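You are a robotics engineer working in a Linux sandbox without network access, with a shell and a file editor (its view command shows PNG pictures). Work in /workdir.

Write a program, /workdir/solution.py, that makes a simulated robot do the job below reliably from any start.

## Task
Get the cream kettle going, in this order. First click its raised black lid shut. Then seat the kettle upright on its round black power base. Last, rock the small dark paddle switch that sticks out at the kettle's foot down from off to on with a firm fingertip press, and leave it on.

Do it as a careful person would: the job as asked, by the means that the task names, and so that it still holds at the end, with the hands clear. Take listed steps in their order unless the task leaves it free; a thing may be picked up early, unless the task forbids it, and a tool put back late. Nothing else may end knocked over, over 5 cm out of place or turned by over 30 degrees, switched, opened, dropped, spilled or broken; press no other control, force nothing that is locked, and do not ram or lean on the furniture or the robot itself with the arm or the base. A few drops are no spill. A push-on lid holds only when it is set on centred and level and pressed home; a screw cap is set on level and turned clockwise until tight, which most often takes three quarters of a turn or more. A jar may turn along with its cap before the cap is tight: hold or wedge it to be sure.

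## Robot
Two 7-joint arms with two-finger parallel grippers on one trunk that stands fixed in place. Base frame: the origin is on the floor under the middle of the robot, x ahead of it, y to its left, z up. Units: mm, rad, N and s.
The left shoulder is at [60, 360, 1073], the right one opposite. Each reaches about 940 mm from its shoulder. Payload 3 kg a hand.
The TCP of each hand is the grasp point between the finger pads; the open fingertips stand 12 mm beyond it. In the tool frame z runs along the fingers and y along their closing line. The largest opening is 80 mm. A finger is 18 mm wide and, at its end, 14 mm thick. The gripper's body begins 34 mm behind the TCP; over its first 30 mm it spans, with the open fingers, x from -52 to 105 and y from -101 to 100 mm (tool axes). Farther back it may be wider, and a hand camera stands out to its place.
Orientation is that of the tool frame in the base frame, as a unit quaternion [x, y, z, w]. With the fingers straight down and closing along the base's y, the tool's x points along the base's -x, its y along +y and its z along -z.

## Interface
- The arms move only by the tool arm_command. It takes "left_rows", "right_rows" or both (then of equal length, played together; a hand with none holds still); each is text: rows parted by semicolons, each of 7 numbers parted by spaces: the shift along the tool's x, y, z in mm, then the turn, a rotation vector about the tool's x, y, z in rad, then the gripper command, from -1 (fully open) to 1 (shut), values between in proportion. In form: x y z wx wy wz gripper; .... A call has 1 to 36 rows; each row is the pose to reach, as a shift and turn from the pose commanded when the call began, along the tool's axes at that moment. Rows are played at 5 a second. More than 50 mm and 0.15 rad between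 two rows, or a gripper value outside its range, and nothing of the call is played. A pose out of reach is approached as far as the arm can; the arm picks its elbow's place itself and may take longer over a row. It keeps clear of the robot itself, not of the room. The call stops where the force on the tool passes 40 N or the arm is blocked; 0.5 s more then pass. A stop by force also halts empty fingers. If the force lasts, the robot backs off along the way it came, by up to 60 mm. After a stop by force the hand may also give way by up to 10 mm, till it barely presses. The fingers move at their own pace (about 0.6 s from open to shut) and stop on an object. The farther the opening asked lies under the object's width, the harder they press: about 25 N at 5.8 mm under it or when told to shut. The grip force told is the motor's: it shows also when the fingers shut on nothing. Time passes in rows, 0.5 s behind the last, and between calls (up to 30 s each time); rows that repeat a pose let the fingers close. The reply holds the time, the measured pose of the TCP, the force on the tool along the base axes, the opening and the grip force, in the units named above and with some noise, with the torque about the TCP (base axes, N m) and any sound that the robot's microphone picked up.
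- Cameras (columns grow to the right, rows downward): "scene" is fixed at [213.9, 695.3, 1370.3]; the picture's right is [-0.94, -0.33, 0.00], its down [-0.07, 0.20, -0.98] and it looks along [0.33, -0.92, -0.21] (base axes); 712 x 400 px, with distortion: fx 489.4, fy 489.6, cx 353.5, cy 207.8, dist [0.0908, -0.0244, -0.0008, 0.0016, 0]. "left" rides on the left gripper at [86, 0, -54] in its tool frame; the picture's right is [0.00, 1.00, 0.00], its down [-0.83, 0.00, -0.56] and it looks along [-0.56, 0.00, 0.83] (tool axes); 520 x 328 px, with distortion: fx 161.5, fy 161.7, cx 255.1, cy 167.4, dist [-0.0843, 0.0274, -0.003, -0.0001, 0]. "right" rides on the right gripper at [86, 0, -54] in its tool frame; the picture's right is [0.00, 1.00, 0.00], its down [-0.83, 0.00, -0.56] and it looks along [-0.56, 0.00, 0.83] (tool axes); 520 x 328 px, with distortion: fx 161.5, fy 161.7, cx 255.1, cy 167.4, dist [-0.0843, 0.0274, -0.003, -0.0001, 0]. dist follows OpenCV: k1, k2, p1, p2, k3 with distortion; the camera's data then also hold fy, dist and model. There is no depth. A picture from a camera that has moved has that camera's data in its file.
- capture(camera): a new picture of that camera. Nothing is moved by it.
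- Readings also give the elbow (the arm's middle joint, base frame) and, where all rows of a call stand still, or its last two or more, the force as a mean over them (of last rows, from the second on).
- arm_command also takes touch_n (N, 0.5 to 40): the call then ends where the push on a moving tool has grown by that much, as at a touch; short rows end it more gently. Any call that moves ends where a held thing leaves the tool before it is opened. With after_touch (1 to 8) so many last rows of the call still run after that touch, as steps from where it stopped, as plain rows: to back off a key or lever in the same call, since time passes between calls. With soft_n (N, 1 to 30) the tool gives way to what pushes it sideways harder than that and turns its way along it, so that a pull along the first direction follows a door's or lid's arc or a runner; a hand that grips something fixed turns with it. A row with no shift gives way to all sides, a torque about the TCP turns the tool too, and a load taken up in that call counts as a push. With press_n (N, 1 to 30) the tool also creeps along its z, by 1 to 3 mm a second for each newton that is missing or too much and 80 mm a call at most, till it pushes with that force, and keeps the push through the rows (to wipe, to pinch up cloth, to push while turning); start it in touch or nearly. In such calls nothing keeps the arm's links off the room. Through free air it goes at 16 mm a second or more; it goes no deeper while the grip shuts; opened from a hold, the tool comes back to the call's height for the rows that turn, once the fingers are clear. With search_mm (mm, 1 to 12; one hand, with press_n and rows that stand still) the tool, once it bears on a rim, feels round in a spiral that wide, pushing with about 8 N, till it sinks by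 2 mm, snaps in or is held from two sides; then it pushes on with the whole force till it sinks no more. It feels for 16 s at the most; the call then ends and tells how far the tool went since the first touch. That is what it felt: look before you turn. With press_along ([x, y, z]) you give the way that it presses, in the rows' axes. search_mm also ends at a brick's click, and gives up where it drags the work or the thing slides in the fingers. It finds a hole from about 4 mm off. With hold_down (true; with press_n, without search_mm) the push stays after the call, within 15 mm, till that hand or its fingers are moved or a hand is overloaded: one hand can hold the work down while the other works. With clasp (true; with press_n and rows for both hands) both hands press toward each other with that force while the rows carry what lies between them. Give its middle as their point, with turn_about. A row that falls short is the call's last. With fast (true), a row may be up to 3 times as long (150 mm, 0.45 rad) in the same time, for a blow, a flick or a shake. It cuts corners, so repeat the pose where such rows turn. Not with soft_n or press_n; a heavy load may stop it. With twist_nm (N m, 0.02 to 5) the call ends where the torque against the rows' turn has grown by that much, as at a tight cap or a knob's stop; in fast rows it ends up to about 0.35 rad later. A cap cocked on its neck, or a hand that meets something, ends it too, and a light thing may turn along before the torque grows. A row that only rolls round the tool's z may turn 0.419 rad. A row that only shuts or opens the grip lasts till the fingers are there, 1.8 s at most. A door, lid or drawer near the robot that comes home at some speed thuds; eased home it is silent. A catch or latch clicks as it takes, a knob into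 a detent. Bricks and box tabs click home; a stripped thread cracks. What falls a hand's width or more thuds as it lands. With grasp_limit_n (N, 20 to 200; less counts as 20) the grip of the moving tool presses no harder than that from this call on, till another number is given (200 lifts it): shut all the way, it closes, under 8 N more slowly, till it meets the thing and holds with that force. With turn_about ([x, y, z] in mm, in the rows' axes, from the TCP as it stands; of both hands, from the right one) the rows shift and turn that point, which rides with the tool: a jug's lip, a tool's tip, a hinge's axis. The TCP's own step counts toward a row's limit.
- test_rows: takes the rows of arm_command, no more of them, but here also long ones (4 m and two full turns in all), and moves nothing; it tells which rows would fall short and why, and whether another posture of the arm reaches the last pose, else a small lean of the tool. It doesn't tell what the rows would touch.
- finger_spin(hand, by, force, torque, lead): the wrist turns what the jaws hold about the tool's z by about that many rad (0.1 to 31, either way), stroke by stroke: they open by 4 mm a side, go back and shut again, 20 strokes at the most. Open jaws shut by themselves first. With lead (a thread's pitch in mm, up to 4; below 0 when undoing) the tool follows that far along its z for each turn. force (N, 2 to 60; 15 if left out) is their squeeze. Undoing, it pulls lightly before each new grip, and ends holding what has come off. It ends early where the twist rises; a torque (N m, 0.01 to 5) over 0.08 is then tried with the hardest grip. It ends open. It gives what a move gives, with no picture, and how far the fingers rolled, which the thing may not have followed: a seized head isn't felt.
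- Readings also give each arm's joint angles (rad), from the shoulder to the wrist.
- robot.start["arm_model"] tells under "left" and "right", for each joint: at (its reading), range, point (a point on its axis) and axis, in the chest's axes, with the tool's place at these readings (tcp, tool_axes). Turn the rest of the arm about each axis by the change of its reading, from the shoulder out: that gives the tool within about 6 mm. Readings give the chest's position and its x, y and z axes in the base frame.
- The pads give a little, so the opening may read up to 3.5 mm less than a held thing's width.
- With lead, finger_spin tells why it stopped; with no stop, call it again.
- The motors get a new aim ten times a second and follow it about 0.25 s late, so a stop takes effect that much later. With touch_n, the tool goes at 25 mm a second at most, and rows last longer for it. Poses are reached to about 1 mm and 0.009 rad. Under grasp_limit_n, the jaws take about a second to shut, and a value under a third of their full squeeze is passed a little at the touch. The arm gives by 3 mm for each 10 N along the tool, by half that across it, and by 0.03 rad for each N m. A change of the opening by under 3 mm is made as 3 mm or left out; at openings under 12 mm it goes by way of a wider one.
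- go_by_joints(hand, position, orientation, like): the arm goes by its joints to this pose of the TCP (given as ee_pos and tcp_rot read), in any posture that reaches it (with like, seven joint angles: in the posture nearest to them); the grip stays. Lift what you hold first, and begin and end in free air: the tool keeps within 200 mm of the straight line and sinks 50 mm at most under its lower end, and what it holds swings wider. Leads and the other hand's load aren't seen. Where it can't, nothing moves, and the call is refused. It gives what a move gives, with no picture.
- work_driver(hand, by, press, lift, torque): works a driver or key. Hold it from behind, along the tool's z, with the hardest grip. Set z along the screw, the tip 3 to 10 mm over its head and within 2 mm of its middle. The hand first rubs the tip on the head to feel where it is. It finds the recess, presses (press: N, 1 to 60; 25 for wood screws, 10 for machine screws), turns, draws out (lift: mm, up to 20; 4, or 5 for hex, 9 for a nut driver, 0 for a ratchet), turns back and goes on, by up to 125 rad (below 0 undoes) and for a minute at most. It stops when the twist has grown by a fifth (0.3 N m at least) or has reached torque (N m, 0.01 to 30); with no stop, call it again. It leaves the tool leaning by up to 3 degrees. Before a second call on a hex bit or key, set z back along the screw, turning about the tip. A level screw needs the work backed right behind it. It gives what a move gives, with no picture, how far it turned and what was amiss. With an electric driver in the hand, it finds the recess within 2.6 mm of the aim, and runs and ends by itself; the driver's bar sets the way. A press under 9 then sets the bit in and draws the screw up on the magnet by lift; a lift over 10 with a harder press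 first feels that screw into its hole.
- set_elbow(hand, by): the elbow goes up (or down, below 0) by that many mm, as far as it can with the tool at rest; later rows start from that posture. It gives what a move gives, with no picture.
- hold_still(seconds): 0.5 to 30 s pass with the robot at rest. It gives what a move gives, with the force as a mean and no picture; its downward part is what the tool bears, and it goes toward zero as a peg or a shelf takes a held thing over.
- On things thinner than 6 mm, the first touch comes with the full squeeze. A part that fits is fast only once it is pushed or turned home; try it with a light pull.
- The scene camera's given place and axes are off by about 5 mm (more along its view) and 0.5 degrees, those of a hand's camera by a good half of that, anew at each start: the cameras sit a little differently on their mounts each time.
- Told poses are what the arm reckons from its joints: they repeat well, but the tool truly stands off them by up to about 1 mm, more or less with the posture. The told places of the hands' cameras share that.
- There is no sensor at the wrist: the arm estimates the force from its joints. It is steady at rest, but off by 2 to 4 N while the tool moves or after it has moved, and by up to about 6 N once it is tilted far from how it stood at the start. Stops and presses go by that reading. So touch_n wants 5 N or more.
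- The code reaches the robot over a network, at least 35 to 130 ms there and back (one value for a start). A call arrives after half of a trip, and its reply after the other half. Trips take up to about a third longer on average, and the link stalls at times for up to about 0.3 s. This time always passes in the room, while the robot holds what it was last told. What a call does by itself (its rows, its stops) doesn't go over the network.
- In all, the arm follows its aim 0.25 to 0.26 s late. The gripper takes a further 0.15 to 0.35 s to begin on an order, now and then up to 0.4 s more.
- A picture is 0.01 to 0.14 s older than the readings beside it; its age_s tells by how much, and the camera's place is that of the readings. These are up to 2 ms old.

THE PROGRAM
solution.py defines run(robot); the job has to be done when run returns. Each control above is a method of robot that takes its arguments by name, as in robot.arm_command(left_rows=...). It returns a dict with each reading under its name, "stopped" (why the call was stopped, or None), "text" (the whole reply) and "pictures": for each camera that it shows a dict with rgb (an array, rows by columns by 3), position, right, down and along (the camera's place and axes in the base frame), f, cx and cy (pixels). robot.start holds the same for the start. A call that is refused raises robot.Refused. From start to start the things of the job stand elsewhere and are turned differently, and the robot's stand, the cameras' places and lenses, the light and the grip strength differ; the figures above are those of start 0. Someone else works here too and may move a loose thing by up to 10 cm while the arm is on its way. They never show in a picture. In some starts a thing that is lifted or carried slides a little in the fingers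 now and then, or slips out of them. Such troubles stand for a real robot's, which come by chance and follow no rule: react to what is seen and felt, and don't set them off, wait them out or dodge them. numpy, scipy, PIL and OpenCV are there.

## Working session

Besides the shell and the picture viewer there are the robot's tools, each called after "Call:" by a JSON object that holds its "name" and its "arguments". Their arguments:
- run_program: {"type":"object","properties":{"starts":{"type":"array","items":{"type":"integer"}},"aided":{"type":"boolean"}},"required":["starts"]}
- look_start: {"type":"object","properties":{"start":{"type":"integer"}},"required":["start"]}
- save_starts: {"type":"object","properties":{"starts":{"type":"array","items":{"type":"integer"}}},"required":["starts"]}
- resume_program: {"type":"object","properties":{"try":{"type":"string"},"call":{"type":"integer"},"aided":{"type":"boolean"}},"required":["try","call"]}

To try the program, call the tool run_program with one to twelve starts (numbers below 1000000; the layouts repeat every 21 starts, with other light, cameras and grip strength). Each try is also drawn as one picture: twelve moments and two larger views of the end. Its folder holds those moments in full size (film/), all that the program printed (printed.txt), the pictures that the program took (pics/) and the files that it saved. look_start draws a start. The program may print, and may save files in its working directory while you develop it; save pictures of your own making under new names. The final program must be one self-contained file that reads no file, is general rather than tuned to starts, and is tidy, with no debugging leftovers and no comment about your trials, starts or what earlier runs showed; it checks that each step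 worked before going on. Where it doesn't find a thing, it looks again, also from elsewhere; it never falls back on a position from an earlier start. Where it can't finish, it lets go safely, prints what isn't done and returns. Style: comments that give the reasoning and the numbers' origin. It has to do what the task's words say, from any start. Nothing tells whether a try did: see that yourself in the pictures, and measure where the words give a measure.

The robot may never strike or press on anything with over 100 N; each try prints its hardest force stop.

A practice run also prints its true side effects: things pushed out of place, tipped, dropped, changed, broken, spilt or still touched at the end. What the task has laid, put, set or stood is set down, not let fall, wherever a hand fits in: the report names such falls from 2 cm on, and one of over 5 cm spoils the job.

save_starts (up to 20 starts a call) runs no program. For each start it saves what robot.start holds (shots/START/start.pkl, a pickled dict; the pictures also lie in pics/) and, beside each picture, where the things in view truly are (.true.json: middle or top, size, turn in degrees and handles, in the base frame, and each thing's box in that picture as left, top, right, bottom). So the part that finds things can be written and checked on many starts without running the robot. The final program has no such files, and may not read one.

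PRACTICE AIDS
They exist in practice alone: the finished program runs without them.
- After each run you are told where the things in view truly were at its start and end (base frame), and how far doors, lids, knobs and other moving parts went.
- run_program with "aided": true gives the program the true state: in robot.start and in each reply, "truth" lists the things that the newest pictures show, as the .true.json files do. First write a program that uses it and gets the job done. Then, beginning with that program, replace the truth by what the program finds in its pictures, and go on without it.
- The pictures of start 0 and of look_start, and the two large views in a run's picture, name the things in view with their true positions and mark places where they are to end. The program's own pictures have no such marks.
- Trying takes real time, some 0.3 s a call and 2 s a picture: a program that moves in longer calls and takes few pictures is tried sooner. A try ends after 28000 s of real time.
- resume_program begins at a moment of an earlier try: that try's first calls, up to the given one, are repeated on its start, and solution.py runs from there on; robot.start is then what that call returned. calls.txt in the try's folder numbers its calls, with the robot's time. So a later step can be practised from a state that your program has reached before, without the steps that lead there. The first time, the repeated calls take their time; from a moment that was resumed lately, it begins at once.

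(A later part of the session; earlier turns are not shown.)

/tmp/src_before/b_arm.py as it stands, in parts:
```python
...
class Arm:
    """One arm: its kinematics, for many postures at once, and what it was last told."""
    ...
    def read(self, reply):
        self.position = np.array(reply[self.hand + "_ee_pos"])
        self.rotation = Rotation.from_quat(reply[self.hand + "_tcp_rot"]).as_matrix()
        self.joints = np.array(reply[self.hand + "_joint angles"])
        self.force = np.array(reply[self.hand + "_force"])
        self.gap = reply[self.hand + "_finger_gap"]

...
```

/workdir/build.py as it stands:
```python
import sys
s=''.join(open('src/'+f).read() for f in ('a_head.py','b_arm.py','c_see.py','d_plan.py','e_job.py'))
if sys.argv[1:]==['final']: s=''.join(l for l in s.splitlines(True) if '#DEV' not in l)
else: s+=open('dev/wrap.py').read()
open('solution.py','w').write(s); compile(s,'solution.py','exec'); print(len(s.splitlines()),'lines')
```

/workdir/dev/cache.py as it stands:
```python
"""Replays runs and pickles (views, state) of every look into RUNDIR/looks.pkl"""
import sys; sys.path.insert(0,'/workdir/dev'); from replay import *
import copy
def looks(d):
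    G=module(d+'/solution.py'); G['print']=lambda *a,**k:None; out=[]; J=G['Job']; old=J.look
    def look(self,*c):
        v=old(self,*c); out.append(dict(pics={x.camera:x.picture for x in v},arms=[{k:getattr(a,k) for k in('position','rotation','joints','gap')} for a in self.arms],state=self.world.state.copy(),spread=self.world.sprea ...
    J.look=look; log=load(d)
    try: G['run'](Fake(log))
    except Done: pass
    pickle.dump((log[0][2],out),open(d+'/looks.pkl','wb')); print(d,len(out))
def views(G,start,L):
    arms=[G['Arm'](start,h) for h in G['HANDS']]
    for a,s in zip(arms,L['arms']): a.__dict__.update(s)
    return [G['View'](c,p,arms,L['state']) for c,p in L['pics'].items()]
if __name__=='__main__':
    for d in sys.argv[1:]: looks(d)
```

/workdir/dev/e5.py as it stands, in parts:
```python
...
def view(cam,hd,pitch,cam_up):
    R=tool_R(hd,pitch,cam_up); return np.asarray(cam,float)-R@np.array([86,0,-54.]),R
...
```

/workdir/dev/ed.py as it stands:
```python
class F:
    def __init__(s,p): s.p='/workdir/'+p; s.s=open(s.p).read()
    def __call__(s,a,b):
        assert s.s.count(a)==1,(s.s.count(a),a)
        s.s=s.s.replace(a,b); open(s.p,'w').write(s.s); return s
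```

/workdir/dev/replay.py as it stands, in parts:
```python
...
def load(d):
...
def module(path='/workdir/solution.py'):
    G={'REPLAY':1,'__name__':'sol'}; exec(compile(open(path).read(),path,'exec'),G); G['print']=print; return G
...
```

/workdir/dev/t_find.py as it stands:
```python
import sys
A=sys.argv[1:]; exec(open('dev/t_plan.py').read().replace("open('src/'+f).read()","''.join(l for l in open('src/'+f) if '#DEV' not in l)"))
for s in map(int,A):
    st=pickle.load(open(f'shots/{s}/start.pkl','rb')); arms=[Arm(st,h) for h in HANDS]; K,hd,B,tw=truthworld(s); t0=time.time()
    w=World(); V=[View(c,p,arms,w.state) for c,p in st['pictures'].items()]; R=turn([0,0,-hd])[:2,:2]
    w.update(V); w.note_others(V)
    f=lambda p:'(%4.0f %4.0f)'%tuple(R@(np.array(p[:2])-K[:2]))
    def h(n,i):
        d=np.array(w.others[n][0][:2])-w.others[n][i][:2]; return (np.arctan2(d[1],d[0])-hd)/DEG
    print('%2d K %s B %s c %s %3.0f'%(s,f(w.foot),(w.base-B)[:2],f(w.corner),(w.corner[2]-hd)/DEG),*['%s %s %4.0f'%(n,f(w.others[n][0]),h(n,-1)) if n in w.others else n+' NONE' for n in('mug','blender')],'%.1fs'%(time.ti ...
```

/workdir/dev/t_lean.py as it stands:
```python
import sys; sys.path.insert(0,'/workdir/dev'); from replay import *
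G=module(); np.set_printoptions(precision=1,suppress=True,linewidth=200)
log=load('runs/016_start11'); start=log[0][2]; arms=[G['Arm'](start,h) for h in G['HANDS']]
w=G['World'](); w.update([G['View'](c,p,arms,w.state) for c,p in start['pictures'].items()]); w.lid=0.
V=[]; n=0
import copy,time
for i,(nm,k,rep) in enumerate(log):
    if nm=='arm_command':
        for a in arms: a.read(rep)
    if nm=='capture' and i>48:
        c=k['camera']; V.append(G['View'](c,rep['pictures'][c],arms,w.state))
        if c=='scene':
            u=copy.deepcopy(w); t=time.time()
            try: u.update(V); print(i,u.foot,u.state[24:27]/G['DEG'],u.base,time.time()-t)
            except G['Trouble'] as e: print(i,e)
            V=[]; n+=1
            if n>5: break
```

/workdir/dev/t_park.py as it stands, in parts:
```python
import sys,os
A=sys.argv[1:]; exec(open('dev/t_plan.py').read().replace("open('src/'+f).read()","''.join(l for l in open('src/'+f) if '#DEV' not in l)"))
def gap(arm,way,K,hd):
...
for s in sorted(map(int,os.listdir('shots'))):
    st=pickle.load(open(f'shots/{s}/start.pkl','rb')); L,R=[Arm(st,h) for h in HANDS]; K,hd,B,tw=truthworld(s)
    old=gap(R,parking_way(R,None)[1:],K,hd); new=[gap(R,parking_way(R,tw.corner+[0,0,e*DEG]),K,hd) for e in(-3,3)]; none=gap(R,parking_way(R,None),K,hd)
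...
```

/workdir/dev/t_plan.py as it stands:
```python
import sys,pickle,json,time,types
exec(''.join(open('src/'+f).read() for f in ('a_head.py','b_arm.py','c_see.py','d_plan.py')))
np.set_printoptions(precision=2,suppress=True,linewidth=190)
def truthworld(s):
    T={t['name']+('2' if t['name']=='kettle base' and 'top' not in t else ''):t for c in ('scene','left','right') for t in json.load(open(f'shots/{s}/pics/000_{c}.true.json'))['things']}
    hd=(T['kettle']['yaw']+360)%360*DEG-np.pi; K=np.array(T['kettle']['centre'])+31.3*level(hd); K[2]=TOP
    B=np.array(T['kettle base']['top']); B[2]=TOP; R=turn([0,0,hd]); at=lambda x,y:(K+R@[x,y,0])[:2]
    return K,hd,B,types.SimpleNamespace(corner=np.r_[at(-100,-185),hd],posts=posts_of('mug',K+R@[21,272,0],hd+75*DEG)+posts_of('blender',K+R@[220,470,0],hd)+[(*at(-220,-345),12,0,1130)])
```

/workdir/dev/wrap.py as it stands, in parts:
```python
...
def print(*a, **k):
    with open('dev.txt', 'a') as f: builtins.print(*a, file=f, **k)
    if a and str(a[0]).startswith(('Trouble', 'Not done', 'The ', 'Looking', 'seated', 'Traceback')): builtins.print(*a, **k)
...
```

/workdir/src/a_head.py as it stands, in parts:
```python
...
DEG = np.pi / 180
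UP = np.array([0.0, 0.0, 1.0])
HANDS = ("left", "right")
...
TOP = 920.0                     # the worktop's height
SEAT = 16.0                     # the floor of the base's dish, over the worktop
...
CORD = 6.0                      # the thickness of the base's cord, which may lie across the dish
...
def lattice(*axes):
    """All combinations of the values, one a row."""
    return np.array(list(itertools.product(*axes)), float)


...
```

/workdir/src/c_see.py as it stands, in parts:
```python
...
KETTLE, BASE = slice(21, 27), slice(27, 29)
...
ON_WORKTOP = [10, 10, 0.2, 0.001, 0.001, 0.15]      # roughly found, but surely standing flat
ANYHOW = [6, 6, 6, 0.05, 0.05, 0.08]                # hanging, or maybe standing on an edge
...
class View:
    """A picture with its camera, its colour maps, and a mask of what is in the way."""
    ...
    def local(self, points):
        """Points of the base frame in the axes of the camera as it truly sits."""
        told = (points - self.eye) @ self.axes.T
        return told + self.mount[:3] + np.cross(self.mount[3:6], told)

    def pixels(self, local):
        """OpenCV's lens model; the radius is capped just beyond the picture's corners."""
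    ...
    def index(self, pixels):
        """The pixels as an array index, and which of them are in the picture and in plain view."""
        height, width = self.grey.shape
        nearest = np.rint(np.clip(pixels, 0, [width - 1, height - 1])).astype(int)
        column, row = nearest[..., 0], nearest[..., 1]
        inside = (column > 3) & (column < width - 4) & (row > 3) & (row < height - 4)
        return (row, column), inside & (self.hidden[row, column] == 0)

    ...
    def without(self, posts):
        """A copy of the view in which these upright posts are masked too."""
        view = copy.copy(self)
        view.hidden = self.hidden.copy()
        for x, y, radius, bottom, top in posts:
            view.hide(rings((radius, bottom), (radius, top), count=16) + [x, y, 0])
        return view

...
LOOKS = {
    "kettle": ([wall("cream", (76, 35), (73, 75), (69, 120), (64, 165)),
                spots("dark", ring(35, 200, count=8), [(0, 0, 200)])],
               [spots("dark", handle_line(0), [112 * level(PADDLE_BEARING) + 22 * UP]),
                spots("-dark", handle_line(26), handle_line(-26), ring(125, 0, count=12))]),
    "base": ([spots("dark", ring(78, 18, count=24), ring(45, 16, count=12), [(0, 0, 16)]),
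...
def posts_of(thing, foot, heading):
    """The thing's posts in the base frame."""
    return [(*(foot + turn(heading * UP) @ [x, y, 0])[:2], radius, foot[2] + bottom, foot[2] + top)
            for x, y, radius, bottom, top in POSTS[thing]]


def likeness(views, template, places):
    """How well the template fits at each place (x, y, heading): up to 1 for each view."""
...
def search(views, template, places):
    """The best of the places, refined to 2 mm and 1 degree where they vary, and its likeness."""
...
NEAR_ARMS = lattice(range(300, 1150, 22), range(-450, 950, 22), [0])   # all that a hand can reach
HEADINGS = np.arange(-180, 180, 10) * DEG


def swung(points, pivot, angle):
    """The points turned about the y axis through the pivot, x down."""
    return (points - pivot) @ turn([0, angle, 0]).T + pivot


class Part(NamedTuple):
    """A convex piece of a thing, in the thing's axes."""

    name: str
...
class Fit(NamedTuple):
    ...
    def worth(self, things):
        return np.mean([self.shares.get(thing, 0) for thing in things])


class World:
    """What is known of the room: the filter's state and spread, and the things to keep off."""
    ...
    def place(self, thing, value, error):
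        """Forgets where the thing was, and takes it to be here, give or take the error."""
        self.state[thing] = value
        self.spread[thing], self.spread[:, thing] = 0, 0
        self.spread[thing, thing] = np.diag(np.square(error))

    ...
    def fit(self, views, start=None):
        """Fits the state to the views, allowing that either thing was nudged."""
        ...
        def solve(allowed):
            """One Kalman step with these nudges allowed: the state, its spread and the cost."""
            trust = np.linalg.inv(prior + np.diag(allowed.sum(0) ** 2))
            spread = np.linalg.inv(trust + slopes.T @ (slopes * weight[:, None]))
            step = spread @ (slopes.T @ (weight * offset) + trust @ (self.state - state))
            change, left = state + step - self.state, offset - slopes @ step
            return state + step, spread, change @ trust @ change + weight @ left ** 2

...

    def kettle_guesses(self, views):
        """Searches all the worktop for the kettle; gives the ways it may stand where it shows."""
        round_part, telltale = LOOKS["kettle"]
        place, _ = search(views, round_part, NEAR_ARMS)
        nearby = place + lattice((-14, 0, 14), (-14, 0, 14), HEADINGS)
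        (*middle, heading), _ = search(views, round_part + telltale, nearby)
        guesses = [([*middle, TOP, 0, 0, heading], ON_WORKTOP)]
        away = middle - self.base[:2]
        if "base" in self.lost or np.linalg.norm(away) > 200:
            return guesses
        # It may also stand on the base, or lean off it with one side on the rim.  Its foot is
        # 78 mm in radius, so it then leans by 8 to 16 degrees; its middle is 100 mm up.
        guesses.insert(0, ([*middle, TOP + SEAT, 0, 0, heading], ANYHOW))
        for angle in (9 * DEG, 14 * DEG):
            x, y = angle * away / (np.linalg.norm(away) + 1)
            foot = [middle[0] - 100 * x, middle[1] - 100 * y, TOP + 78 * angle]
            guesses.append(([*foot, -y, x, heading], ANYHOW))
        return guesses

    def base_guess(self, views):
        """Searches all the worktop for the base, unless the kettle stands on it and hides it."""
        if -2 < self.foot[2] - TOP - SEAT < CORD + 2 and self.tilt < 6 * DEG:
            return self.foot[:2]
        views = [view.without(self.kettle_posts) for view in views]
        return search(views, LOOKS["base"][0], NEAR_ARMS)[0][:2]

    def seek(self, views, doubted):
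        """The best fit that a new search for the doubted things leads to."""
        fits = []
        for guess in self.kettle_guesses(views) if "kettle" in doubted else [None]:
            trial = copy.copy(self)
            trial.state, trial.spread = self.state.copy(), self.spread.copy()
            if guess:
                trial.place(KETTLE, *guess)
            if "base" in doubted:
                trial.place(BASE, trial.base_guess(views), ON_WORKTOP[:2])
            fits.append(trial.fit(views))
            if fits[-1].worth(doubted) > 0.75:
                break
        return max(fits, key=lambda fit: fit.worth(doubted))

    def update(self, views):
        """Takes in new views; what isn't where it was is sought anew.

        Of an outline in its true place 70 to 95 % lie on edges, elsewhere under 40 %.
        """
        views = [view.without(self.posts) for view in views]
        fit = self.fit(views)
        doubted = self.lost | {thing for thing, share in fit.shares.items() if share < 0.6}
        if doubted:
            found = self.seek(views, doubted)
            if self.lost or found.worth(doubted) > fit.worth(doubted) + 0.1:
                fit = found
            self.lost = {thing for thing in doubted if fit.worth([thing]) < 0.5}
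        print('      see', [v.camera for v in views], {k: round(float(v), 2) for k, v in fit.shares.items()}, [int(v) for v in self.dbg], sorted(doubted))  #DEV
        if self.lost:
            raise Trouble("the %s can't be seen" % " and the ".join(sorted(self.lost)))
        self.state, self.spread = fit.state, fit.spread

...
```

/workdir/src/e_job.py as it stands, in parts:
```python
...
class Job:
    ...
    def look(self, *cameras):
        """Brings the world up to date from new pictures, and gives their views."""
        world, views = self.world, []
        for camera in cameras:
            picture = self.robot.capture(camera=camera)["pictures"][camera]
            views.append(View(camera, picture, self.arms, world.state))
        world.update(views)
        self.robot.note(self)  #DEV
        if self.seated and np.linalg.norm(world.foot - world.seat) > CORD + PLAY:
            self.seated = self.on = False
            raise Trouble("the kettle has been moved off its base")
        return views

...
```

View /tmp/m.png

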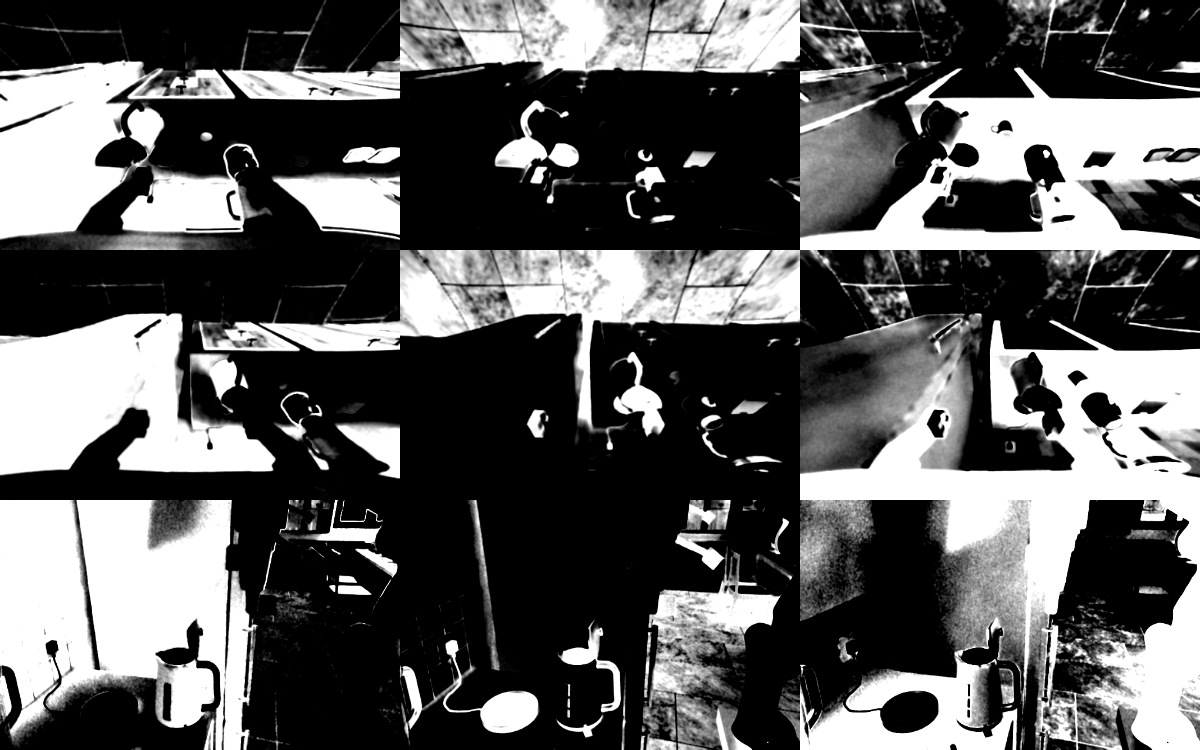

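```bash
cd /workdir && export OMP_NUM_THREADS=1 && cat > dev/t_basin.py <<'EOF'
import sys,os
A=sys.argv[1:]; exec(open('dev/t_plan.py').read().replace("open('src/'+f).read()","''.join(l for l in open('src/'+f) if '#DEV' not in l)"))
S=sorted(map(int,os.listdir('shots')))[int(A[0])::2]
for s in S:
    st=pickle.load(open(f'shots/{s}/start.pkl','rb')); arms=[Arm(st,h) for h in HANDS]; K,hd,B,tw=truthworld(s)
    w=World(); V=[View(c,p,arms,w.state) for c,p in st['pictures'].items()]
    g=w.kettle_guesses(V)[0]; w.place(KETTLE,*g); w.place(BASE,w.base_guess(V),ON_WORKTOP[:2])
    o='%3d guess K %3.0f hd %3.0f B %3.0f |'%(s,np.linalg.norm(w.foot-K),((w.heading-hd)/DEG+180)%360-180,np.linalg.norm(w.base-B)); start=None
    for k in range(3):
        f=w.fit(V,start); start=f.state
        o+=' %.2f %.2f K %4.1f B %4.1f |'%(f.shares.get('kettle',0),f.shares.get('base',0),np.linalg.norm(f.state[KETTLE][:3]-K),np.linalg.norm(f.state[BASE]-B[:2]))
    print(o,flush=True)
EOF
(python3 dev/t_basin.py 0 > /tmp/b0.txt & python3 dev/t_basin.py 1 > /tmp/b1.txt; wait); cat /tmp/b0.txt /tmp/b1.txt | sort -k10,10n | head -14; cat /tmp/b0.txt /tmp/b1.txt | sort -k4,4nr | head -5
```

```text
308 guess K  18 hd  -4 B   9 | 0.47 0.73 K  3.9 B 21.7 | 0.95 0.97 K  1.4 B  0.9 | 0.95 0.97 K  1.4 B  0.9 |
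 23 guess K   5 hd   0 B   7 | 0.85 0.78 K  5.1 B  6.2 | 0.85 0.78 K  5.1 B  6.2 | 0.85 0.78 K  5.1 B  6.2 |
 29 guess K   8 hd   4 B   1 | 0.86 0.98 K  0.6 B  0.5 | 0.86 0.98 K  0.6 B  0.5 | 0.86 0.98 K  0.6 B  0.5 |
107 guess K   4 hd   0 B   6 | 0.88 0.91 K  1.0 B  0.7 | 0.88 0.91 K  1.0 B  0.7 | 0.88 0.91 K  1.0 B  0.7 |
201 guess K   5 hd  -1 B 601 | 0.89 0.33 K  3.6 B 605.7 | 0.89 0.31 K  3.4 B 606.4 | 0.89 0.31 K  3.4 B 606.8 |
  6 guess K   7 hd   0 B  17 | 0.90 0.75 K  1.5 B  3.0 | 0.90 0.75 K  1.6 B  3.1 | 0.90 0.75 K  1.6 B  3.1 |
 24 guess K   9 hd  -4 B  12 | 0.90 0.79 K  3.2 B  3.2 | 0.90 0.79 K  3.2 B  3.2 | 0.90 0.79 K  3.2 B  3.2 |
 33 guess K  14 hd   4 B  14 | 0.90 0.80 K  2.6 B  3.4 | 0.90 0.80 K  2.6 B  3.4 | 0.90 0.80 K  2.6 B  3.4 |
195 guess K   2 hd  -3 B  12 | 0.90 0.88 K  0.5 B  1.7 | 0.90 0.88 K  0.5 B  1.7 | 0.90 0.88 K  0.5 B  1.7 |
 22 guess K   2 hd  -3 B   1 | 0.91 0.98 K  2.1 B  2.6 | 0.91 0.98 K  2.1 B  2.6 | 0.91 0.98 K  2.1 B  2.6 |
153 guess K   3 hd   1 B  10 | 0.91 0.91 K  3.0 B  2.7 | 0.91 0.91 K  3.0 B  2.7 | 0.91 0.91 K  3.0 B  2.7 |
174 guess K   9 hd   0 B  13 | 0.91 0.97 K  1.8 B  1.5 | 0.91 0.97 K  1.8 B  1.6 | 0.91 0.97 K  1.8 B  1.6 |
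 16 guess K   6 hd  -7 B   3 | 0.92 0.98 K  3.7 B  3.2 | 0.91 0.98 K  3.6 B  3.2 | 0.91 0.98 K  3.6 B  3.2 |
 18 guess K   2 hd  -1 B   2 | 0.92 0.71 K  1.7 B  2.1 | 0.92 0.71 K  1.7 B  2.1 | 0.92 0.71 K  1.7 B  2.1 |
308 guess K  18 hd  -4 B   9 | 0.47 0.73 K  3.9 B 21.7 | 0.95 0.97 K  1.4 B  0.9 | 0.95 0.97 K  1.4 B  0.9 |
  7 guess K  17 hd -10 B   8 | 0.95 0.99 K  1.0 B  1.6 | 0.95 0.99 K  1.0 B  1.6 | 0.95 0.99 K  1.0 B  1.6 |
  4 guess K  16 hd  -6 B   4 | 0.94 0.98 K  0.7 B  0.7 | 0.94 0.98 K  0.7 B  0.7 | 0.94 0.98 K  0.7 B  0.7 |
 33 guess K  14 hd   4 B  14 | 0.90 0.80 K  2.6 B  3.4 | 0.90 0.80 K  2.6 B  3.4 | 0.90 0.80 K  2.6 B  3.4 |
200 guess K  14 hd  -2 B   9 | 0.93 0.98 K  5.7 B  6.1 | 0.93 0.98 K  5.7 B  6.2 | 0.93 0.98 K  5.7 B  6.2 |
```

```bash
cd /workdir && export OMP_NUM_THREADS=1 && python3 - <<'EOF'
import sys; sys.path.insert(0,'/workdir/dev')
from ed import F
f=F('src/c_see.py')
f('''        # A thing has moved if holding it in place costs twice what the outlines' flaws may, 15.
        moved = np.array([solve(held)[2] - loose_cost > 30 for held in (nudges[1:], nudges[:1])])
        if moved.any() and start is None:
            return self.fit(views, loose)       # the first pass may not have got all the way
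''','''        # From over 5 mm off, one pass may not get all the way before its reach has shrunk.
        if start is None and np.abs(loose - self.state)[KETTLE.start:].max() > 5:
            return self.fit(views, loose)
        # A thing has moved if holding it in place costs twice what the outlines' flaws may, 15.
        moved = np.array([solve(held)[2] - loose_cost > 30 for held in (nudges[1:], nudges[:1])])
''')
EOF
cat > /tmp/t201.py <<'EOF'
import sys
from PIL import Image
exec(open('dev/t_plan.py').read())
s=201
st=pickle.load(open(f'shots/{s}/start.pkl','rb')); arms=[Arm(st,h) for h in HANDS]; K,hd,B,tw=truthworld(s); print(K,hd,B)
w=World(); V=[View(c,p,arms,w.state) for c,p in st['pictures'].items()]
w.place(KETTLE,*w.kettle_guesses(V)[0]); W=[v.without(w.kettle_posts) for v in V]; T=LOOKS['base'][0]
sc=likeness(W,T,NEAR_ARMS); o=np.argsort(-sc)[:6]; print(NEAR_ARMS[o,:2].tolist(),sc[o])
for v in W: print(v.camera,[likeness([v],t,np.r_[B[:2],0][None]) for t in (T,T[:1],T[1:])],[likeness([v],t,NEAR_ARMS[o[:1]]) for t in (T,T[:1],T[1:])])
M=Image.new('RGB',(1624,328))
for i,c in enumerate(('left','right','scene')):
    im=Image.fromarray(st['pictures'][c]['rgb']); M.paste(im.resize((584,328)) if c=='scene' else im,(520*i,0))
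M.save('/tmp/m.png')
EOF
python3 /tmp/t201.py
```

```text
[630.3 -70.  920. ] 0.0 [898. 185. 920.]
[[894.0, 782.0], [894.0, 188.0], [916.0, 782.0], [894.0, 804.0], [916.0, 804.0], [872.0, 782.0]] [0.94 0.92 0.92 0.86 0.83 0.79]
scene [array([0.1]), array([0.48]), array([0.21])] [array([0.]), array([0.05]), array([0.05])]
right [array([0.]), array([0.05]), array([0.05])] [array([0.33]), array([0.39]), array([0.84])]
left [array([0.77]), array([0.81]), array([0.94])] [array([0.62]), array([0.67]), array([0.91])]
```

View /tmp/m.png

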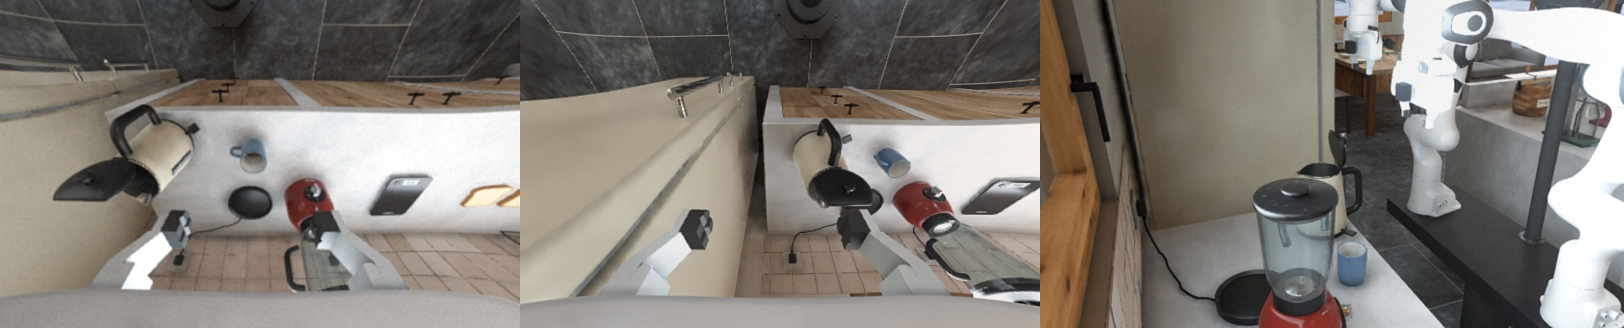

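```bash
cd /workdir && export OMP_NUM_THREADS=1 && python3 - <<'EOF'
import sys; sys.path.insert(0,'/workdir/dev')
from ed import F
f=F('src/c_see.py')
a=f.s.index('    def kettle_guesses(self, views):'); b=f.s.index('    def update(self, views):')
f(f.s[a:b],'''    def kettle_guesses(self, views):
        """Places where the kettle may be, and the ways it may stand there, each with its error."""
        round_part, telltale = LOOKS["kettle"]
        for place in candidates(views, round_part):
            nearby = place + lattice((-14, 0, 14), (-14, 0, 14), HEADINGS)
            (*middle, heading), _ = search(views, round_part + telltale, nearby)
            yield [*middle, TOP, 0, 0, heading], ON_WORKTOP
            away = middle - self.base[:2]
            if np.linalg.norm(away) > 200:
                continue
            # It may also stand on the base, or lean off it with one side on the rim.  Its foot is
            # 78 mm in radius, so it then leans by 8 to 16 degrees; its middle is 100 mm up.
            yield [*middle, TOP + SEAT, 0, 0, heading], ANYHOW
            for angle in (9 * DEG, 14 * DEG):
                x, y = angle * away / (np.linalg.norm(away) + 1)
                foot = [middle[0] - 100 * x, middle[1] - 100 * y, TOP + 78 * angle]
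                yield [*foot, -y, x, heading], ANYHOW

    def base_guesses(self, views):
        """Places where the base may be; a kettle at the height of its dish may be hiding it."""
        if -2 < self.foot[2] - TOP - SEAT < CORD + 2 and self.tilt < 6 * DEG:
            yield self.foot[:2], ON_WORKTOP[:2]
        views = [view.without(self.kettle_posts) for view in views]
        for place in candidates(views, LOOKS["base"][0]):
            yield place[:2], ON_WORKTOP[:2]

    def supposing(self, thing, guess):
        """A copy of the world with the thing placed by this guess, if there is one."""
        world = copy.copy(self)
        world.state, world.spread = self.state.copy(), self.spread.copy()
        if guess:
            world.place(thing, *guess)
        return world

    def seek(self, views, doubted):
        """The first good fit that a new search for the doubted things leads to, else the best."""
        fits = []
        for kettle in self.kettle_guesses(views) if "kettle" in doubted else [None]:
            world = self.supposing(KETTLE, kettle)
            for base in world.base_guesses(views) if "base" in doubted else [None]:
                fits.append(world.supposing(BASE, base).fit(views))
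                if fits[-1].worth(doubted) > 0.75:
                    return fits[-1]
                if kettle and fits[-1].worth(["kettle"]) < 0.5:
                    break
            if kettle and max(fit.worth(["kettle"]) for fit in fits) > 0.75:
                break
        return max(fits, key=lambda fit: sum(fit.worth([thing]) for thing in doubted))

''')
f('''        return np.mean([self.shares.get(thing, 0) for thing in things])
''','''        return min(self.shares.get(thing, 0) for thing in things)
''')
f('''HEADINGS = np.arange(-180, 180, 10) * DEG
''','''HEADINGS = np.arange(-180, 180, 10) * DEG


def candidates(views, template):
    """The three best places on the worktop, a thing's width apart: a look-alike may come first."""
    places = NEAR_ARMS
    for _ in range(3):
        place, _ = search(views, template, places)
        yield place
        places = places[np.linalg.norm(places - place, axis=1) > 150]
''')
EOF
python3 build.py; sed -i "s/'%.1fs'%(time.time()-t0))/'%.1fs'%(time.time()-t0),flush=True)/" dev/t_find.py
S=$(ls shots | sort -n); (python3 dev/t_find.py $(echo "$S" | awk 'NR%2') > /tmp/f0.txt 2>&1 & python3 dev/t_find.py $(echo "$S" | awk 'NR%2==0') > /tmp/f1.txt 2>&1; wait); cat /tmp/f0.txt /tmp/f1.txt | sort -n | awk '$1>39 || /Error|Trouble|NONE/'; cat /tmp/f0.txt /tmp/f1.txt | wc -l; python3 dev/t_lean.py | grep -v see; python3 build.py final
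```

```text
1453 lines
107 K (  -1    1) B [-0.73  0.12] c (-109 -182)   0 mug (  20  266)   68 blender ( 226  480)    0 4.4s
111 K (   0   -3) B [ 0.01 -2.15] c (-101 -177)   0 mug (  20  263)   73 blender ( 216  465)    3 4.9s
132 K (  -1   -2) B [-0.15 -2.37] c (-102 -172)   0 mug (  21  262)   85 blender ( 218  467)    1 4.5s
153 K (  -1   -3) B [-0.04 -2.74] c (-104 -178)   0 mug (  18  267)   79 blender ( 218  467)   -4 5.9s
174 K (   1   -2) B [-0.53 -1.52] c ( -98 -178)   1 mug (  21  259)   71 blender ( 219  465)    2 5.5s
195 K (  -0   -0) B [-1.63 -0.53] c (-106 -173)   0 mug (  21  264)   75 blender ( 220  470)    4 4.8s
200 K (  -2   -5) B [-2.76 -5.49] c (-108 -162)   0 mug (  18  264)   76 blender ( 216  466)   -2 5.5s
201 K (  -3   -1) B [-2.78 -2.65] c (-115 -174)   0 mug (  14  266)   76 blender ( 222  470)   -2 7.6s
202 K (  -3   -2) B [-2.36 -2.4 ] c (-109 -171)   0 mug (  18  270)   78 blender ( 222  466)   -6 4.9s
203 K (   4    1) B [3.71 1.23] c (-104 -188)   0 mug (  20  272)   79 blender ( 224  474)   -1 5.5s
204 K (   0    2) B [-0.02  1.65] c (-110 -171)   0 mug (  20  272)   76 blender ( 220  472)   -4 5.6s
205 K (   0    1) B [-0.1   0.69] c (-102 -174)   0 mug (  24  266)  149 blender ( 220  472)    1 5.4s
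206 K (   2   -0) B [ 3.22 -1.48] c (-110 -177)   0 mug (  20  268)   72 blender ( 226  470)    1 5.0s
207 K (   0   -4) B [ 1.07 -4.94] c (-108 -179)   0 mug (  18  266)   76 blender ( 222  466)    0 4.9s
208 K (  -3   -2) B [-3.73 -1.93] c (-107 -179)   1 mug (  16  264)  172 blender ( 216  462)   -4 5.5s
209 K (  -1   -1) B [-0.63 -1.02] c (-109 -178)   1 mug (  20  266) -178 blender ( 216  464)    0 4.8s
210 K (  -0   -0) B [-0.38 -0.02] c (-110 -183)   0 mug (  22  266)   78 blender ( 218  468)   -1 6.1s
211 K (  -1   -2) B [-1.42 -3.22] c (-105 -185)   0 mug (  18  268)   74 blender ( 224  472)   -1 6.0s
212 K (  -3   -2) B [-2.53 -3.68] c (-111 -175)   0 mug (  18  264)   76 blender ( 226  474)   -2 5.8s
213 K (  -1   -2) B [-0.53 -2.46] c (-113 -173)  -1 mug (  20  268)   78 blender ( 222  466)    0 5.5s
216 K (  -1   -3) B [ 1.28 -3.97] c (-105 -177)   0 mug (  20  269)   77 blender ( 220  467)    1 5.4s
308 K (   1   -1) B [ 0.73 -0.53] c (-105 -184)   1 mug (  18  266)   76 blender ( 224  464)   -6 5.2s
62
50 [775.6 -51.8 935.1] [  1.3 -12.5  -5.2] [893.9 -34.8 920. ] 3.8352818489074707
54 [772.7 -56.9 932.9] [ -0.4 -10.7  -8.5] [895.3 -33.8 920. ] 4.228853464126587
58 [775.7 -51.8 935.2] [  1.3 -12.5  -5.2] [894.  -34.8 920. ] 6.151191234588623
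61 [775.7 -51.8 935.1] [  1.3 -12.5  -5.2] [894.  -34.9 920. ] 5.118086338043213
65 [774.4 -50.  934.5] [  0.9 -11.6  -6.7] [895.3 -32.1 920. ] 3.512173652648926
69 [773.2 -55.8 933. ] [ -0.1 -10.7  -8.2] [895.5 -33.5 920. ] 3.163027763366699
1412 lines
```

```bash
cd /workdir && python3 build.py
```

```text
1453 lines
```

Call:
{"name": "run_program", "arguments": {"starts": [201,205,208,209,308]}}

```text
start 201: the program ran to its end; ended at 137 s after 77 calls; force stops 0; side effects: none; picture: runs/023_start201/film.png
truly, at the start (base frame, mm): kettle lid middle [577.0, -71.0, 1176.0], turned to 81.8 degrees (shut 0.0, open 82.0); kettle middle [599.0, -70.0, 1018.0], turned -180.0 degrees; kettle base top [898.0, 185.0, 937.0], turned 78.0 degrees; kettle switch middle [575.0, 27.0, 942.0], turned to 0.0 degrees (shut 0.0, open 14.0); tea mug middle [646.0, 183.0, 964.0], turned -105.0 degrees; blender lid middle [850.0, 400.0, 1282.0], turned -90.0 degrees; blender jug middle [850.0, 375.0, 1173.0], turned -90.0 degrees
truly, at the end (base frame, mm): kettle lid middle [896.0, 181.0, 1135.0], turned to -0.0 degrees (shut 0.0, open 82.0); kettle middle [876.0, 162.0, 1034.0], turned -135.0 degrees; kettle switch middle [792.0, 213.0, 949.0], turned to 14.0 degrees (shut 0.0, open 14.0); blender lid middle [850.0, 400.0, 1282.0], turned -90.0 degrees; blender jug middle [850.0, 375.0, 1173.0], turned -90.0 degrees; blender drive middle [850.0, 400.0, 1066.0], turned to -0.0 degrees (shut 0.0, open 180.0); blender speed dial middle [757.0, 400.0, 1005.0], turned to 0.0 degrees (shut 0.0, open 120.0); tea mug middle [646.0, 183.0, 964.0], turned -105.0 degrees; blender middle [850.0, 400.0, 995.0], turned -90.0 degrees; kettle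 base middle [898.0, 185.0, 931.0], turned -82.0 degrees; fridge door middle [491.0, -669.0, 1262.0], turned to 0.0 degrees (shut 0.0, open 112.0)
truly, parts that move: kettle lid turns from 0 (shut) to 82 (open) degrees: 81.8 at the start, -0 to 81.8 on the way, -0 at the end; kettle switch turns from 0 (shut) to 14 (open) degrees: 0 at the start, 0 to 14 on the way, 14 at the end; fridge door turns from 0 (shut) to 112 (open) degrees: 0 at the start, 0 to 0 on the way, 0 at the end; candle drawer slides from 0 (shut) to 457 (open) mm: 0 at the start, 0 to 0 on the way, 0 at the end; blender speed dial turns from 0 (shut) to 120 (open) degrees: 0 at the start, 0 to 0 on the way, 0 at the end; blender drive turns from 0 (shut) to 180 (open) degrees: -0 at the start, -0 to -0 on the way, -0 at the end; kitchen window right handle turns from 0 (shut) to 90 (open) degrees: 0 at the start, 0 to 0 on the way, 0 at the end
seated? [-0.6 -0.9  0. ] 1.0480866709714147
The kettle is shut, seated and switched on.

start 205: the program ran to its end; ended at 126 s after 71 calls; force stops 0; side effects: none; picture: runs/023_start205/film.png
truly, at the start (base frame, mm): kettle lid middle [527.0, -121.0, 1176.0], turned to 81.8 degrees (shut 0.0, open 82.0); kettle middle [549.0, -120.0, 1018.0], turned -180.0 degrees; kettle base top [795.0, -28.0, 937.0], turned -121.0 degrees; kettle switch middle [525.0, -23.0, 942.0], turned to 0.0 degrees (shut 0.0, open 14.0)
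truly, at the end (base frame, mm): kettle lid middle [783.0, -45.0, 1140.0], turned to -0.0 degrees (shut 0.0, open 82.0); kettle middle [760.0, -37.0, 1038.0], turned 180.0 degrees; kettle switch middle [741.0, 64.0, 958.0], turned to 14.0 degrees (shut 0.0, open 14.0); blender lid middle [800.0, 350.0, 1282.0], turned -90.0 degrees; blender jug middle [800.0, 325.0, 1173.0], turned -90.0 degrees; blender drive middle [800.0, 350.0, 1066.0], turned to -0.0 degrees (shut 0.0, open 180.0); tea mug middle [596.0, 133.0, 964.0], turned -105.0 degrees; blender speed dial middle [707.0, 350.0, 1005.0], turned to 0.0 degrees (shut 0.0, open 120.0); blender middle [800.0, 350.0, 995.0], turned -90.0 degrees; kettle base middle [795.0, -29.0, 931.0], turned 79.0 degrees; kettle base cord middle [906.0, -79.0, 963.0]; kitchen window right handle middle [1098.0, 127.0, 1425.0], turned to 0.0 degrees (shut 0.0, open 90.0)
truly, parts that move: kettle lid turns from 0 (shut) to 82 (open) degrees: 81.8 at the start, -0 to 81.8 on the way, -0 at the end; kettle switch turns from 0 (shut) to 14 (open) degrees: 0 at the start, 0 to 14 on the way, 14 at the end; candle drawer slides from 0 (shut) to 457 (open) mm: 0 at the start, 0 to 0 on the way, 0 at the end; blender speed dial turns from 0 (shut) to 120 (open) degrees: 0 at the start, 0 to 0 on the way, 0 at the end; kitchen window right handle turns from 0 (shut) to 90 (open) degrees: 0 at the start, 0 to 0 on the way, 0 at the end; blender drive turns from 0 (shut) to 180 (open) degrees: -0 at the start, -0 to -0 on the way, -0 at the end
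seated? [ 1.4 -1.2  6.3] 4.596739771165131
The kettle is centred but stands 6 mm high, as on the base's cord.
The kettle is shut, seated and switched on.

start 208: the program ran to its end; ended at 114 s after 69 calls; force stops 0; side effects: none; picture: runs/023_start208/film.png
truly, at the start (base frame, mm): kettle lid middle [577.0, -120.0, 1176.0], turned to 81.8 degrees (shut 0.0, open 82.0); kettle middle [599.0, -120.0, 1018.0], turned -180.0 degrees; kettle base top [853.0, -155.0, 937.0], turned 93.0 degrees; kettle switch middle [575.0, -23.0, 942.0], turned to 0.0 degrees (shut 0.0, open 14.0)
truly, at the end (base frame, mm): kettle lid middle [849.0, -156.0, 1135.0], turned to -0.0 degrees (shut 0.0, open 82.0); kettle middle [821.0, -159.0, 1034.0], turned -173.0 degrees; kettle switch middle [786.0, -67.0, 949.0], turned to 14.0 degrees (shut 0.0, open 14.0); tea mug middle [645.0, 134.0, 964.0], turned -105.0 degrees; blender lid middle [850.0, 350.0, 1282.0], turned -90.0 degrees; blender jug middle [850.0, 325.0, 1173.0], turned -90.0 degrees; kettle base middle [853.0, -155.0, 931.0], turned -67.0 degrees; blender speed dial middle [757.0, 350.0, 1005.0], turned to 0.0 degrees (shut 0.0, open 120.0); blender middle [850.0, 350.0, 995.0], turned -90.0 degrees
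truly, parts that move: kettle lid turns from 0 (shut) to 82 (open) degrees: 81.8 at the start, -0 to 81.8 on the way, -0 at the end; kettle switch turns from 0 (shut) to 14 (open) degrees: 0 at the start, 0 to 14 on the way, 14 at the end; candle drawer slides from 0 (shut) to 457 (open) mm: 0 at the start, 0 to 0 on the way, 0 at the end; blender speed dial turns from 0 (shut) to 120 (open) degrees: 0 at the start, 0 to 0 on the way, 0 at the end
seated? [-1.4 -0.3  0. ] 0.48496399222170616
The kettle is shut, seated and switched on.

start 209: the program ran to its end; ended at 119 s after 68 calls; force stops 0; side effects: none; picture: runs/023_start209/film.png
truly, at the start (base frame, mm): kettle lid middle [577.0, -121.0, 1176.0], turned to 81.8 degrees (shut 0.0, open 82.0); kettle middle [599.0, -120.0, 1018.0], turned -180.0 degrees; kettle base top [838.0, -24.0, 937.0], turned -152.0 degrees; kettle switch middle [575.0, -23.0, 942.0], turned to 0.0 degrees (shut 0.0, open 14.0); fridge door middle [491.0, -719.0, 1262.0], turned to 0.0 degrees (shut 0.0, open 112.0)
truly, at the end (base frame, mm): kettle lid middle [830.0, -35.0, 1138.0], turned to -0.0 degrees (shut 0.0, open 82.0); kettle middle [809.0, -43.0, 1036.0], turned -151.0 degrees; kettle switch middle [745.0, 33.0, 952.0], turned to 14.0 degrees (shut 0.0, open 14.0); tea mug middle [646.0, 133.0, 964.0], turned -105.0 degrees; kettle base middle [839.0, -24.0, 931.0], turned 47.0 degrees; blender lid middle [850.0, 350.0, 1282.0], turned -90.0 degrees; blender jug middle [850.0, 325.0, 1173.0], turned -90.0 degrees; kettle base cord middle [960.0, -68.0, 962.0]; blender speed dial middle [757.0, 350.0, 1005.0], turned to 0.0 degrees (shut 0.0, open 120.0)
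truly, parts that move: kettle lid turns from 0 (shut) to 82 (open) degrees: 81.8 at the start, -0 to 81.8 on the way, -0 at the end; kettle switch turns from 0 (shut) to 14 (open) degrees: 0 at the start, 0 to 14 on the way, 14 at the end; fridge door turns from 0 (shut) to 112 (open) degrees: 0 at the start, 0 to 0 on the way, 0 at the end; candle drawer slides from 0 (shut) to 457 (open) mm: 0 at the start, 0 to 0 on the way, 0 at the end; blender speed dial turns from 0 (shut) to 120 (open) degrees: 0 at the start, 0 to 0 on the way, 0 at the end
seated? [0.8 0.2 4.1] 2.9829945555455817
The kettle is centred but stands 4 mm high, as on the base's cord.
The kettle is shut, seated and switched on.

start 308: the program ran to its end; ended at 115 s after 68 calls; force stops 0; side effects: none; picture: runs/023_start308/film.png
truly, at the start (base frame, mm): kettle lid middle [627.0, -71.0, 1176.0], turned to 81.8 degrees (shut 0.0, open 82.0); kettle middle [649.0, -70.0, 1018.0], turned -180.0 degrees; kettle base top [903.0, -26.0, 937.0], turned 97.0 degrees; kettle switch middle [625.0, 27.0, 942.0], turned to 0.0 degrees (shut 0.0, open 14.0)
truly, at the end (base frame, mm): kettle lid middle [899.0, -26.0, 1135.0], turned to -0.0 degrees (shut 0.0, open 82.0); kettle middle [871.0, -26.0, 1034.0], turned -180.0 degrees; kettle switch middle [847.0, 70.0, 949.0], turned to 14.0 degrees (shut 0.0, open 14.0); blender lid middle [900.0, 400.0, 1282.0], turned -90.0 degrees; blender jug middle [900.0, 375.0, 1173.0], turned -90.0 degrees; tea mug middle [696.0, 183.0, 964.0], turned -105.0 degrees; blender speed dial middle [807.0, 400.0, 1005.0], turned to 0.0 degrees (shut 0.0, open 120.0); kettle base middle [903.0, -26.0, 931.0], turned -63.0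 degrees; blender middle [900.0, 400.0, 995.0], turned -90.0 degrees
truly, parts that move: kettle lid turns from 0 (shut) to 82 (open) degrees: 81.8 at the start, -0 to 81.8 on the way, -0 at the end; kettle switch turns from 0 (shut) to 14 (open) degrees: 0 at the start, 0 to 14 on the way, 14 at the end; candle drawer slides from 0 (shut) to 457 (open) mm: 0 at the start, 0 to 0 on the way, 0 at the end; blender speed dial turns from 0 (shut) to 120 (open) degrees: 0 at the start, 0 to 0 on the way, 0 at the end
seated? [-0.9  0.1  0. ] 0.3542463629402269
The kettle is shut, seated and switched on.
```

```bash
cd /workdir && python3 build.py final; for s in 201 205 208 209 308; do echo "== $s"; grep "other mug" runs/023_start$s/dev.txt | awk '{printf "%s/%s ", $(NF-1), $NF}'; echo; grep "plan\|seated\|depth\|lamp" runs/023_start$s/dev.txt | cut -c1-100; done; ls runs/023_start205/pics/*.png | xargs -n1 basename | tr '\n' ' '
```

```text
1412 lines
== 201
84/3 77/6 77/9 77/12 
carry plan 0.9557989776505171 left -50.0 45.1047673854554
seated? [-0.6 -0.9  0. ] 1.0480866709714147
press plan 0.5887671130652694 left [45. 50. 45.] -1.0
press plan 0.537763722537467 left [45. 50. 45.] -1.0
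depth 12.226741650095391
      lamp [174.  -7. 171.  15. -12.]
The kettle is shut, seated and switched on.
== 205
149/3 73/6 73/9 73/12 
carry plan 0.269941107870163 left 0.0 -0.11014064841483054
seated? [ 1.4 -1.2  6.3] 4.596739771165131
press plan 0.2795102354766841 left [45. 65. 30.] -1.0
press plan 0.21458729419746086 left [45. 65. 30.] -1.0
depth 14.615710880293818
      lamp [193. 154. 142.   0. 150.]
The kettle is shut, seated and switched on.
== 208
-188/3 70/6 70/9 70/12 
carry plan 0.06396803789236132 left 0.0 7.395206671457093
seated? [-1.4 -0.3  0. ] 0.48496399222170616
press plan 0.06100666310864038 left [-15.   57.5  15. ] 0.0
press plan 0.012455558104560822 left [-15.   57.5  15. ] 0.0
depth 10.729170706163131
      lamp [204.   0. 189.   0. 199.]
The kettle is shut, seated and switched on.
== 209
-179/3 -142/6 -142/9 
carry plan 0.23220537448306655 left 0.0 29.86891878851247
seated? [0.8 0.2 4.1] 2.9829945555455817
press plan 0.1993823268179719 left [15.  57.5 15. ] 1.0
press plan 0.1291094001107654 left [15.  57.5 15. ] 1.0
depth 12.254014771255015
      lamp [150. 201. 157.   0. 202.]
The kettle is shut, seated and switched on.
== 308
71/3 73/6 73/9 74/12 
carry plan 0.10812031425974218 left 0.0 -0.17175208484842747
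seated? [-0.9  0.1  0. ] 0.3542463629402269
press plan 0.09200145741968596 left [ 0.  57.5 15. ] 0.0
press plan 0.043510632729914074 left [ 0.  57.5 15. ] 0.0
depth 9.010287804582049
      lamp [191. 203. 155.  -0. 199.]
The kettle is shut, seated and switched on.
000_left.png 000_right.png 000_scene.png 001_left.png 002_right.png 003_scene.png 008_left.png 009_scene.png 012_left.png 013_scene.png 019_left.png 020_right.png 021_scene.png 024_left.png 025_scene.png 027_left.png 028_scene.png 030_left.png 031_scene.png 039_left.png 040_scene.png 042_left.png 043_scene.png 045_left.png 046_scene.png 048_left.png 049_scene.png 051_left.png 052_scene.png 057_left.png 058_scene.png 060_left.png 061_right.png 062_scene.png 065_left.png 066_right.png 067_scene.png 070_left.png 071_scene.png 075_left.png 076_scene.png 078_left.png 079_right.png 080_scene.png 
```

```bash
cd /workdir && export OMP_NUM_THREADS=1 && python3 dev/cache.py runs/023_start209 && cat > dev/t_mug.py <<'EOF'
import sys; sys.path.insert(0,'/workdir/dev'); from cache import *
G=module(); globals().update({k:v for k,v in G.items() if k not in('__name__','print','run','load')})
st,LL=pickle.load(open(sys.argv[1]+'/looks.pkl','rb')); tiles=[]
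mug=np.array(LL[-1]['others']['mug'][0][:2]); foot=np.r_[mug,TOP]
for L in LL:
    if len(L['pics'])<3: continue
    for v in views(G,st,L):
        u=v.without(posts_of('mug',foot,0)[:1]); sc=likeness([u],LOOKS['mug'][1],np.r_[mug,0]+lattice([0],[0],HEADINGS))
        print(L['by'],v.camera,'best %d %.2f at75 %.2f'%(HEADINGS[sc.argmax()]/DEG,sc.max(),sc[25:27].max()))
        c=v.pixels(v.local(foot+45*UP)); r=max(12,abs(v.pixels(v.local(foot+45*UP+110*v.axes[0]))[0]-c[0]))
        if len(tiles)>=9: continue
        M=np.array([[75/r,0,75-c[0]*75/r],[0,75/r,75-c[1]*75/r]])
        a=cv2.warpAffine(v.picture['rgb'],M,(150,150)); b=cv2.warpAffine((np.dstack([v.colours['blue']*255]*2+[np.maximum(v.colours['blue']*255,u.hidden*120.)])).astype(np.uint8),M,(150,150))
        tiles.append(np.vstack([a,b]))
Image.fromarray(np.hstack(tiles)).save('/tmp/m.png')
EOF
python3 dev/t_mug.py runs/023_start209
```

```text
runs/023_start209 17
look_round left best -180 0.05 at75 0.05
look_round right best -170 0.05 at75 0.05
look_round scene best -180 0.05 at75 0.05
survey left best -130 0.05 at75 0.05
survey right best -180 0.05 at75 0.05
survey scene best -180 0.05 at75 0.05
switch_on left best -130 0.05 at75 0.05
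switch_on right best -180 0.05 at75 0.05
switch_on scene best -180 0.05 at75 0.05
switch_on left best -180 0.05 at75 0.05
switch_on right best -180 0.05 at75 0.05
switch_on scene best -180 0.05 at75 0.05
switch_on left best -180 0.05 at75 0.05
switch_on right best -180 0.05 at75 0.05
switch_on scene best -180 0.05 at75 0.05
```

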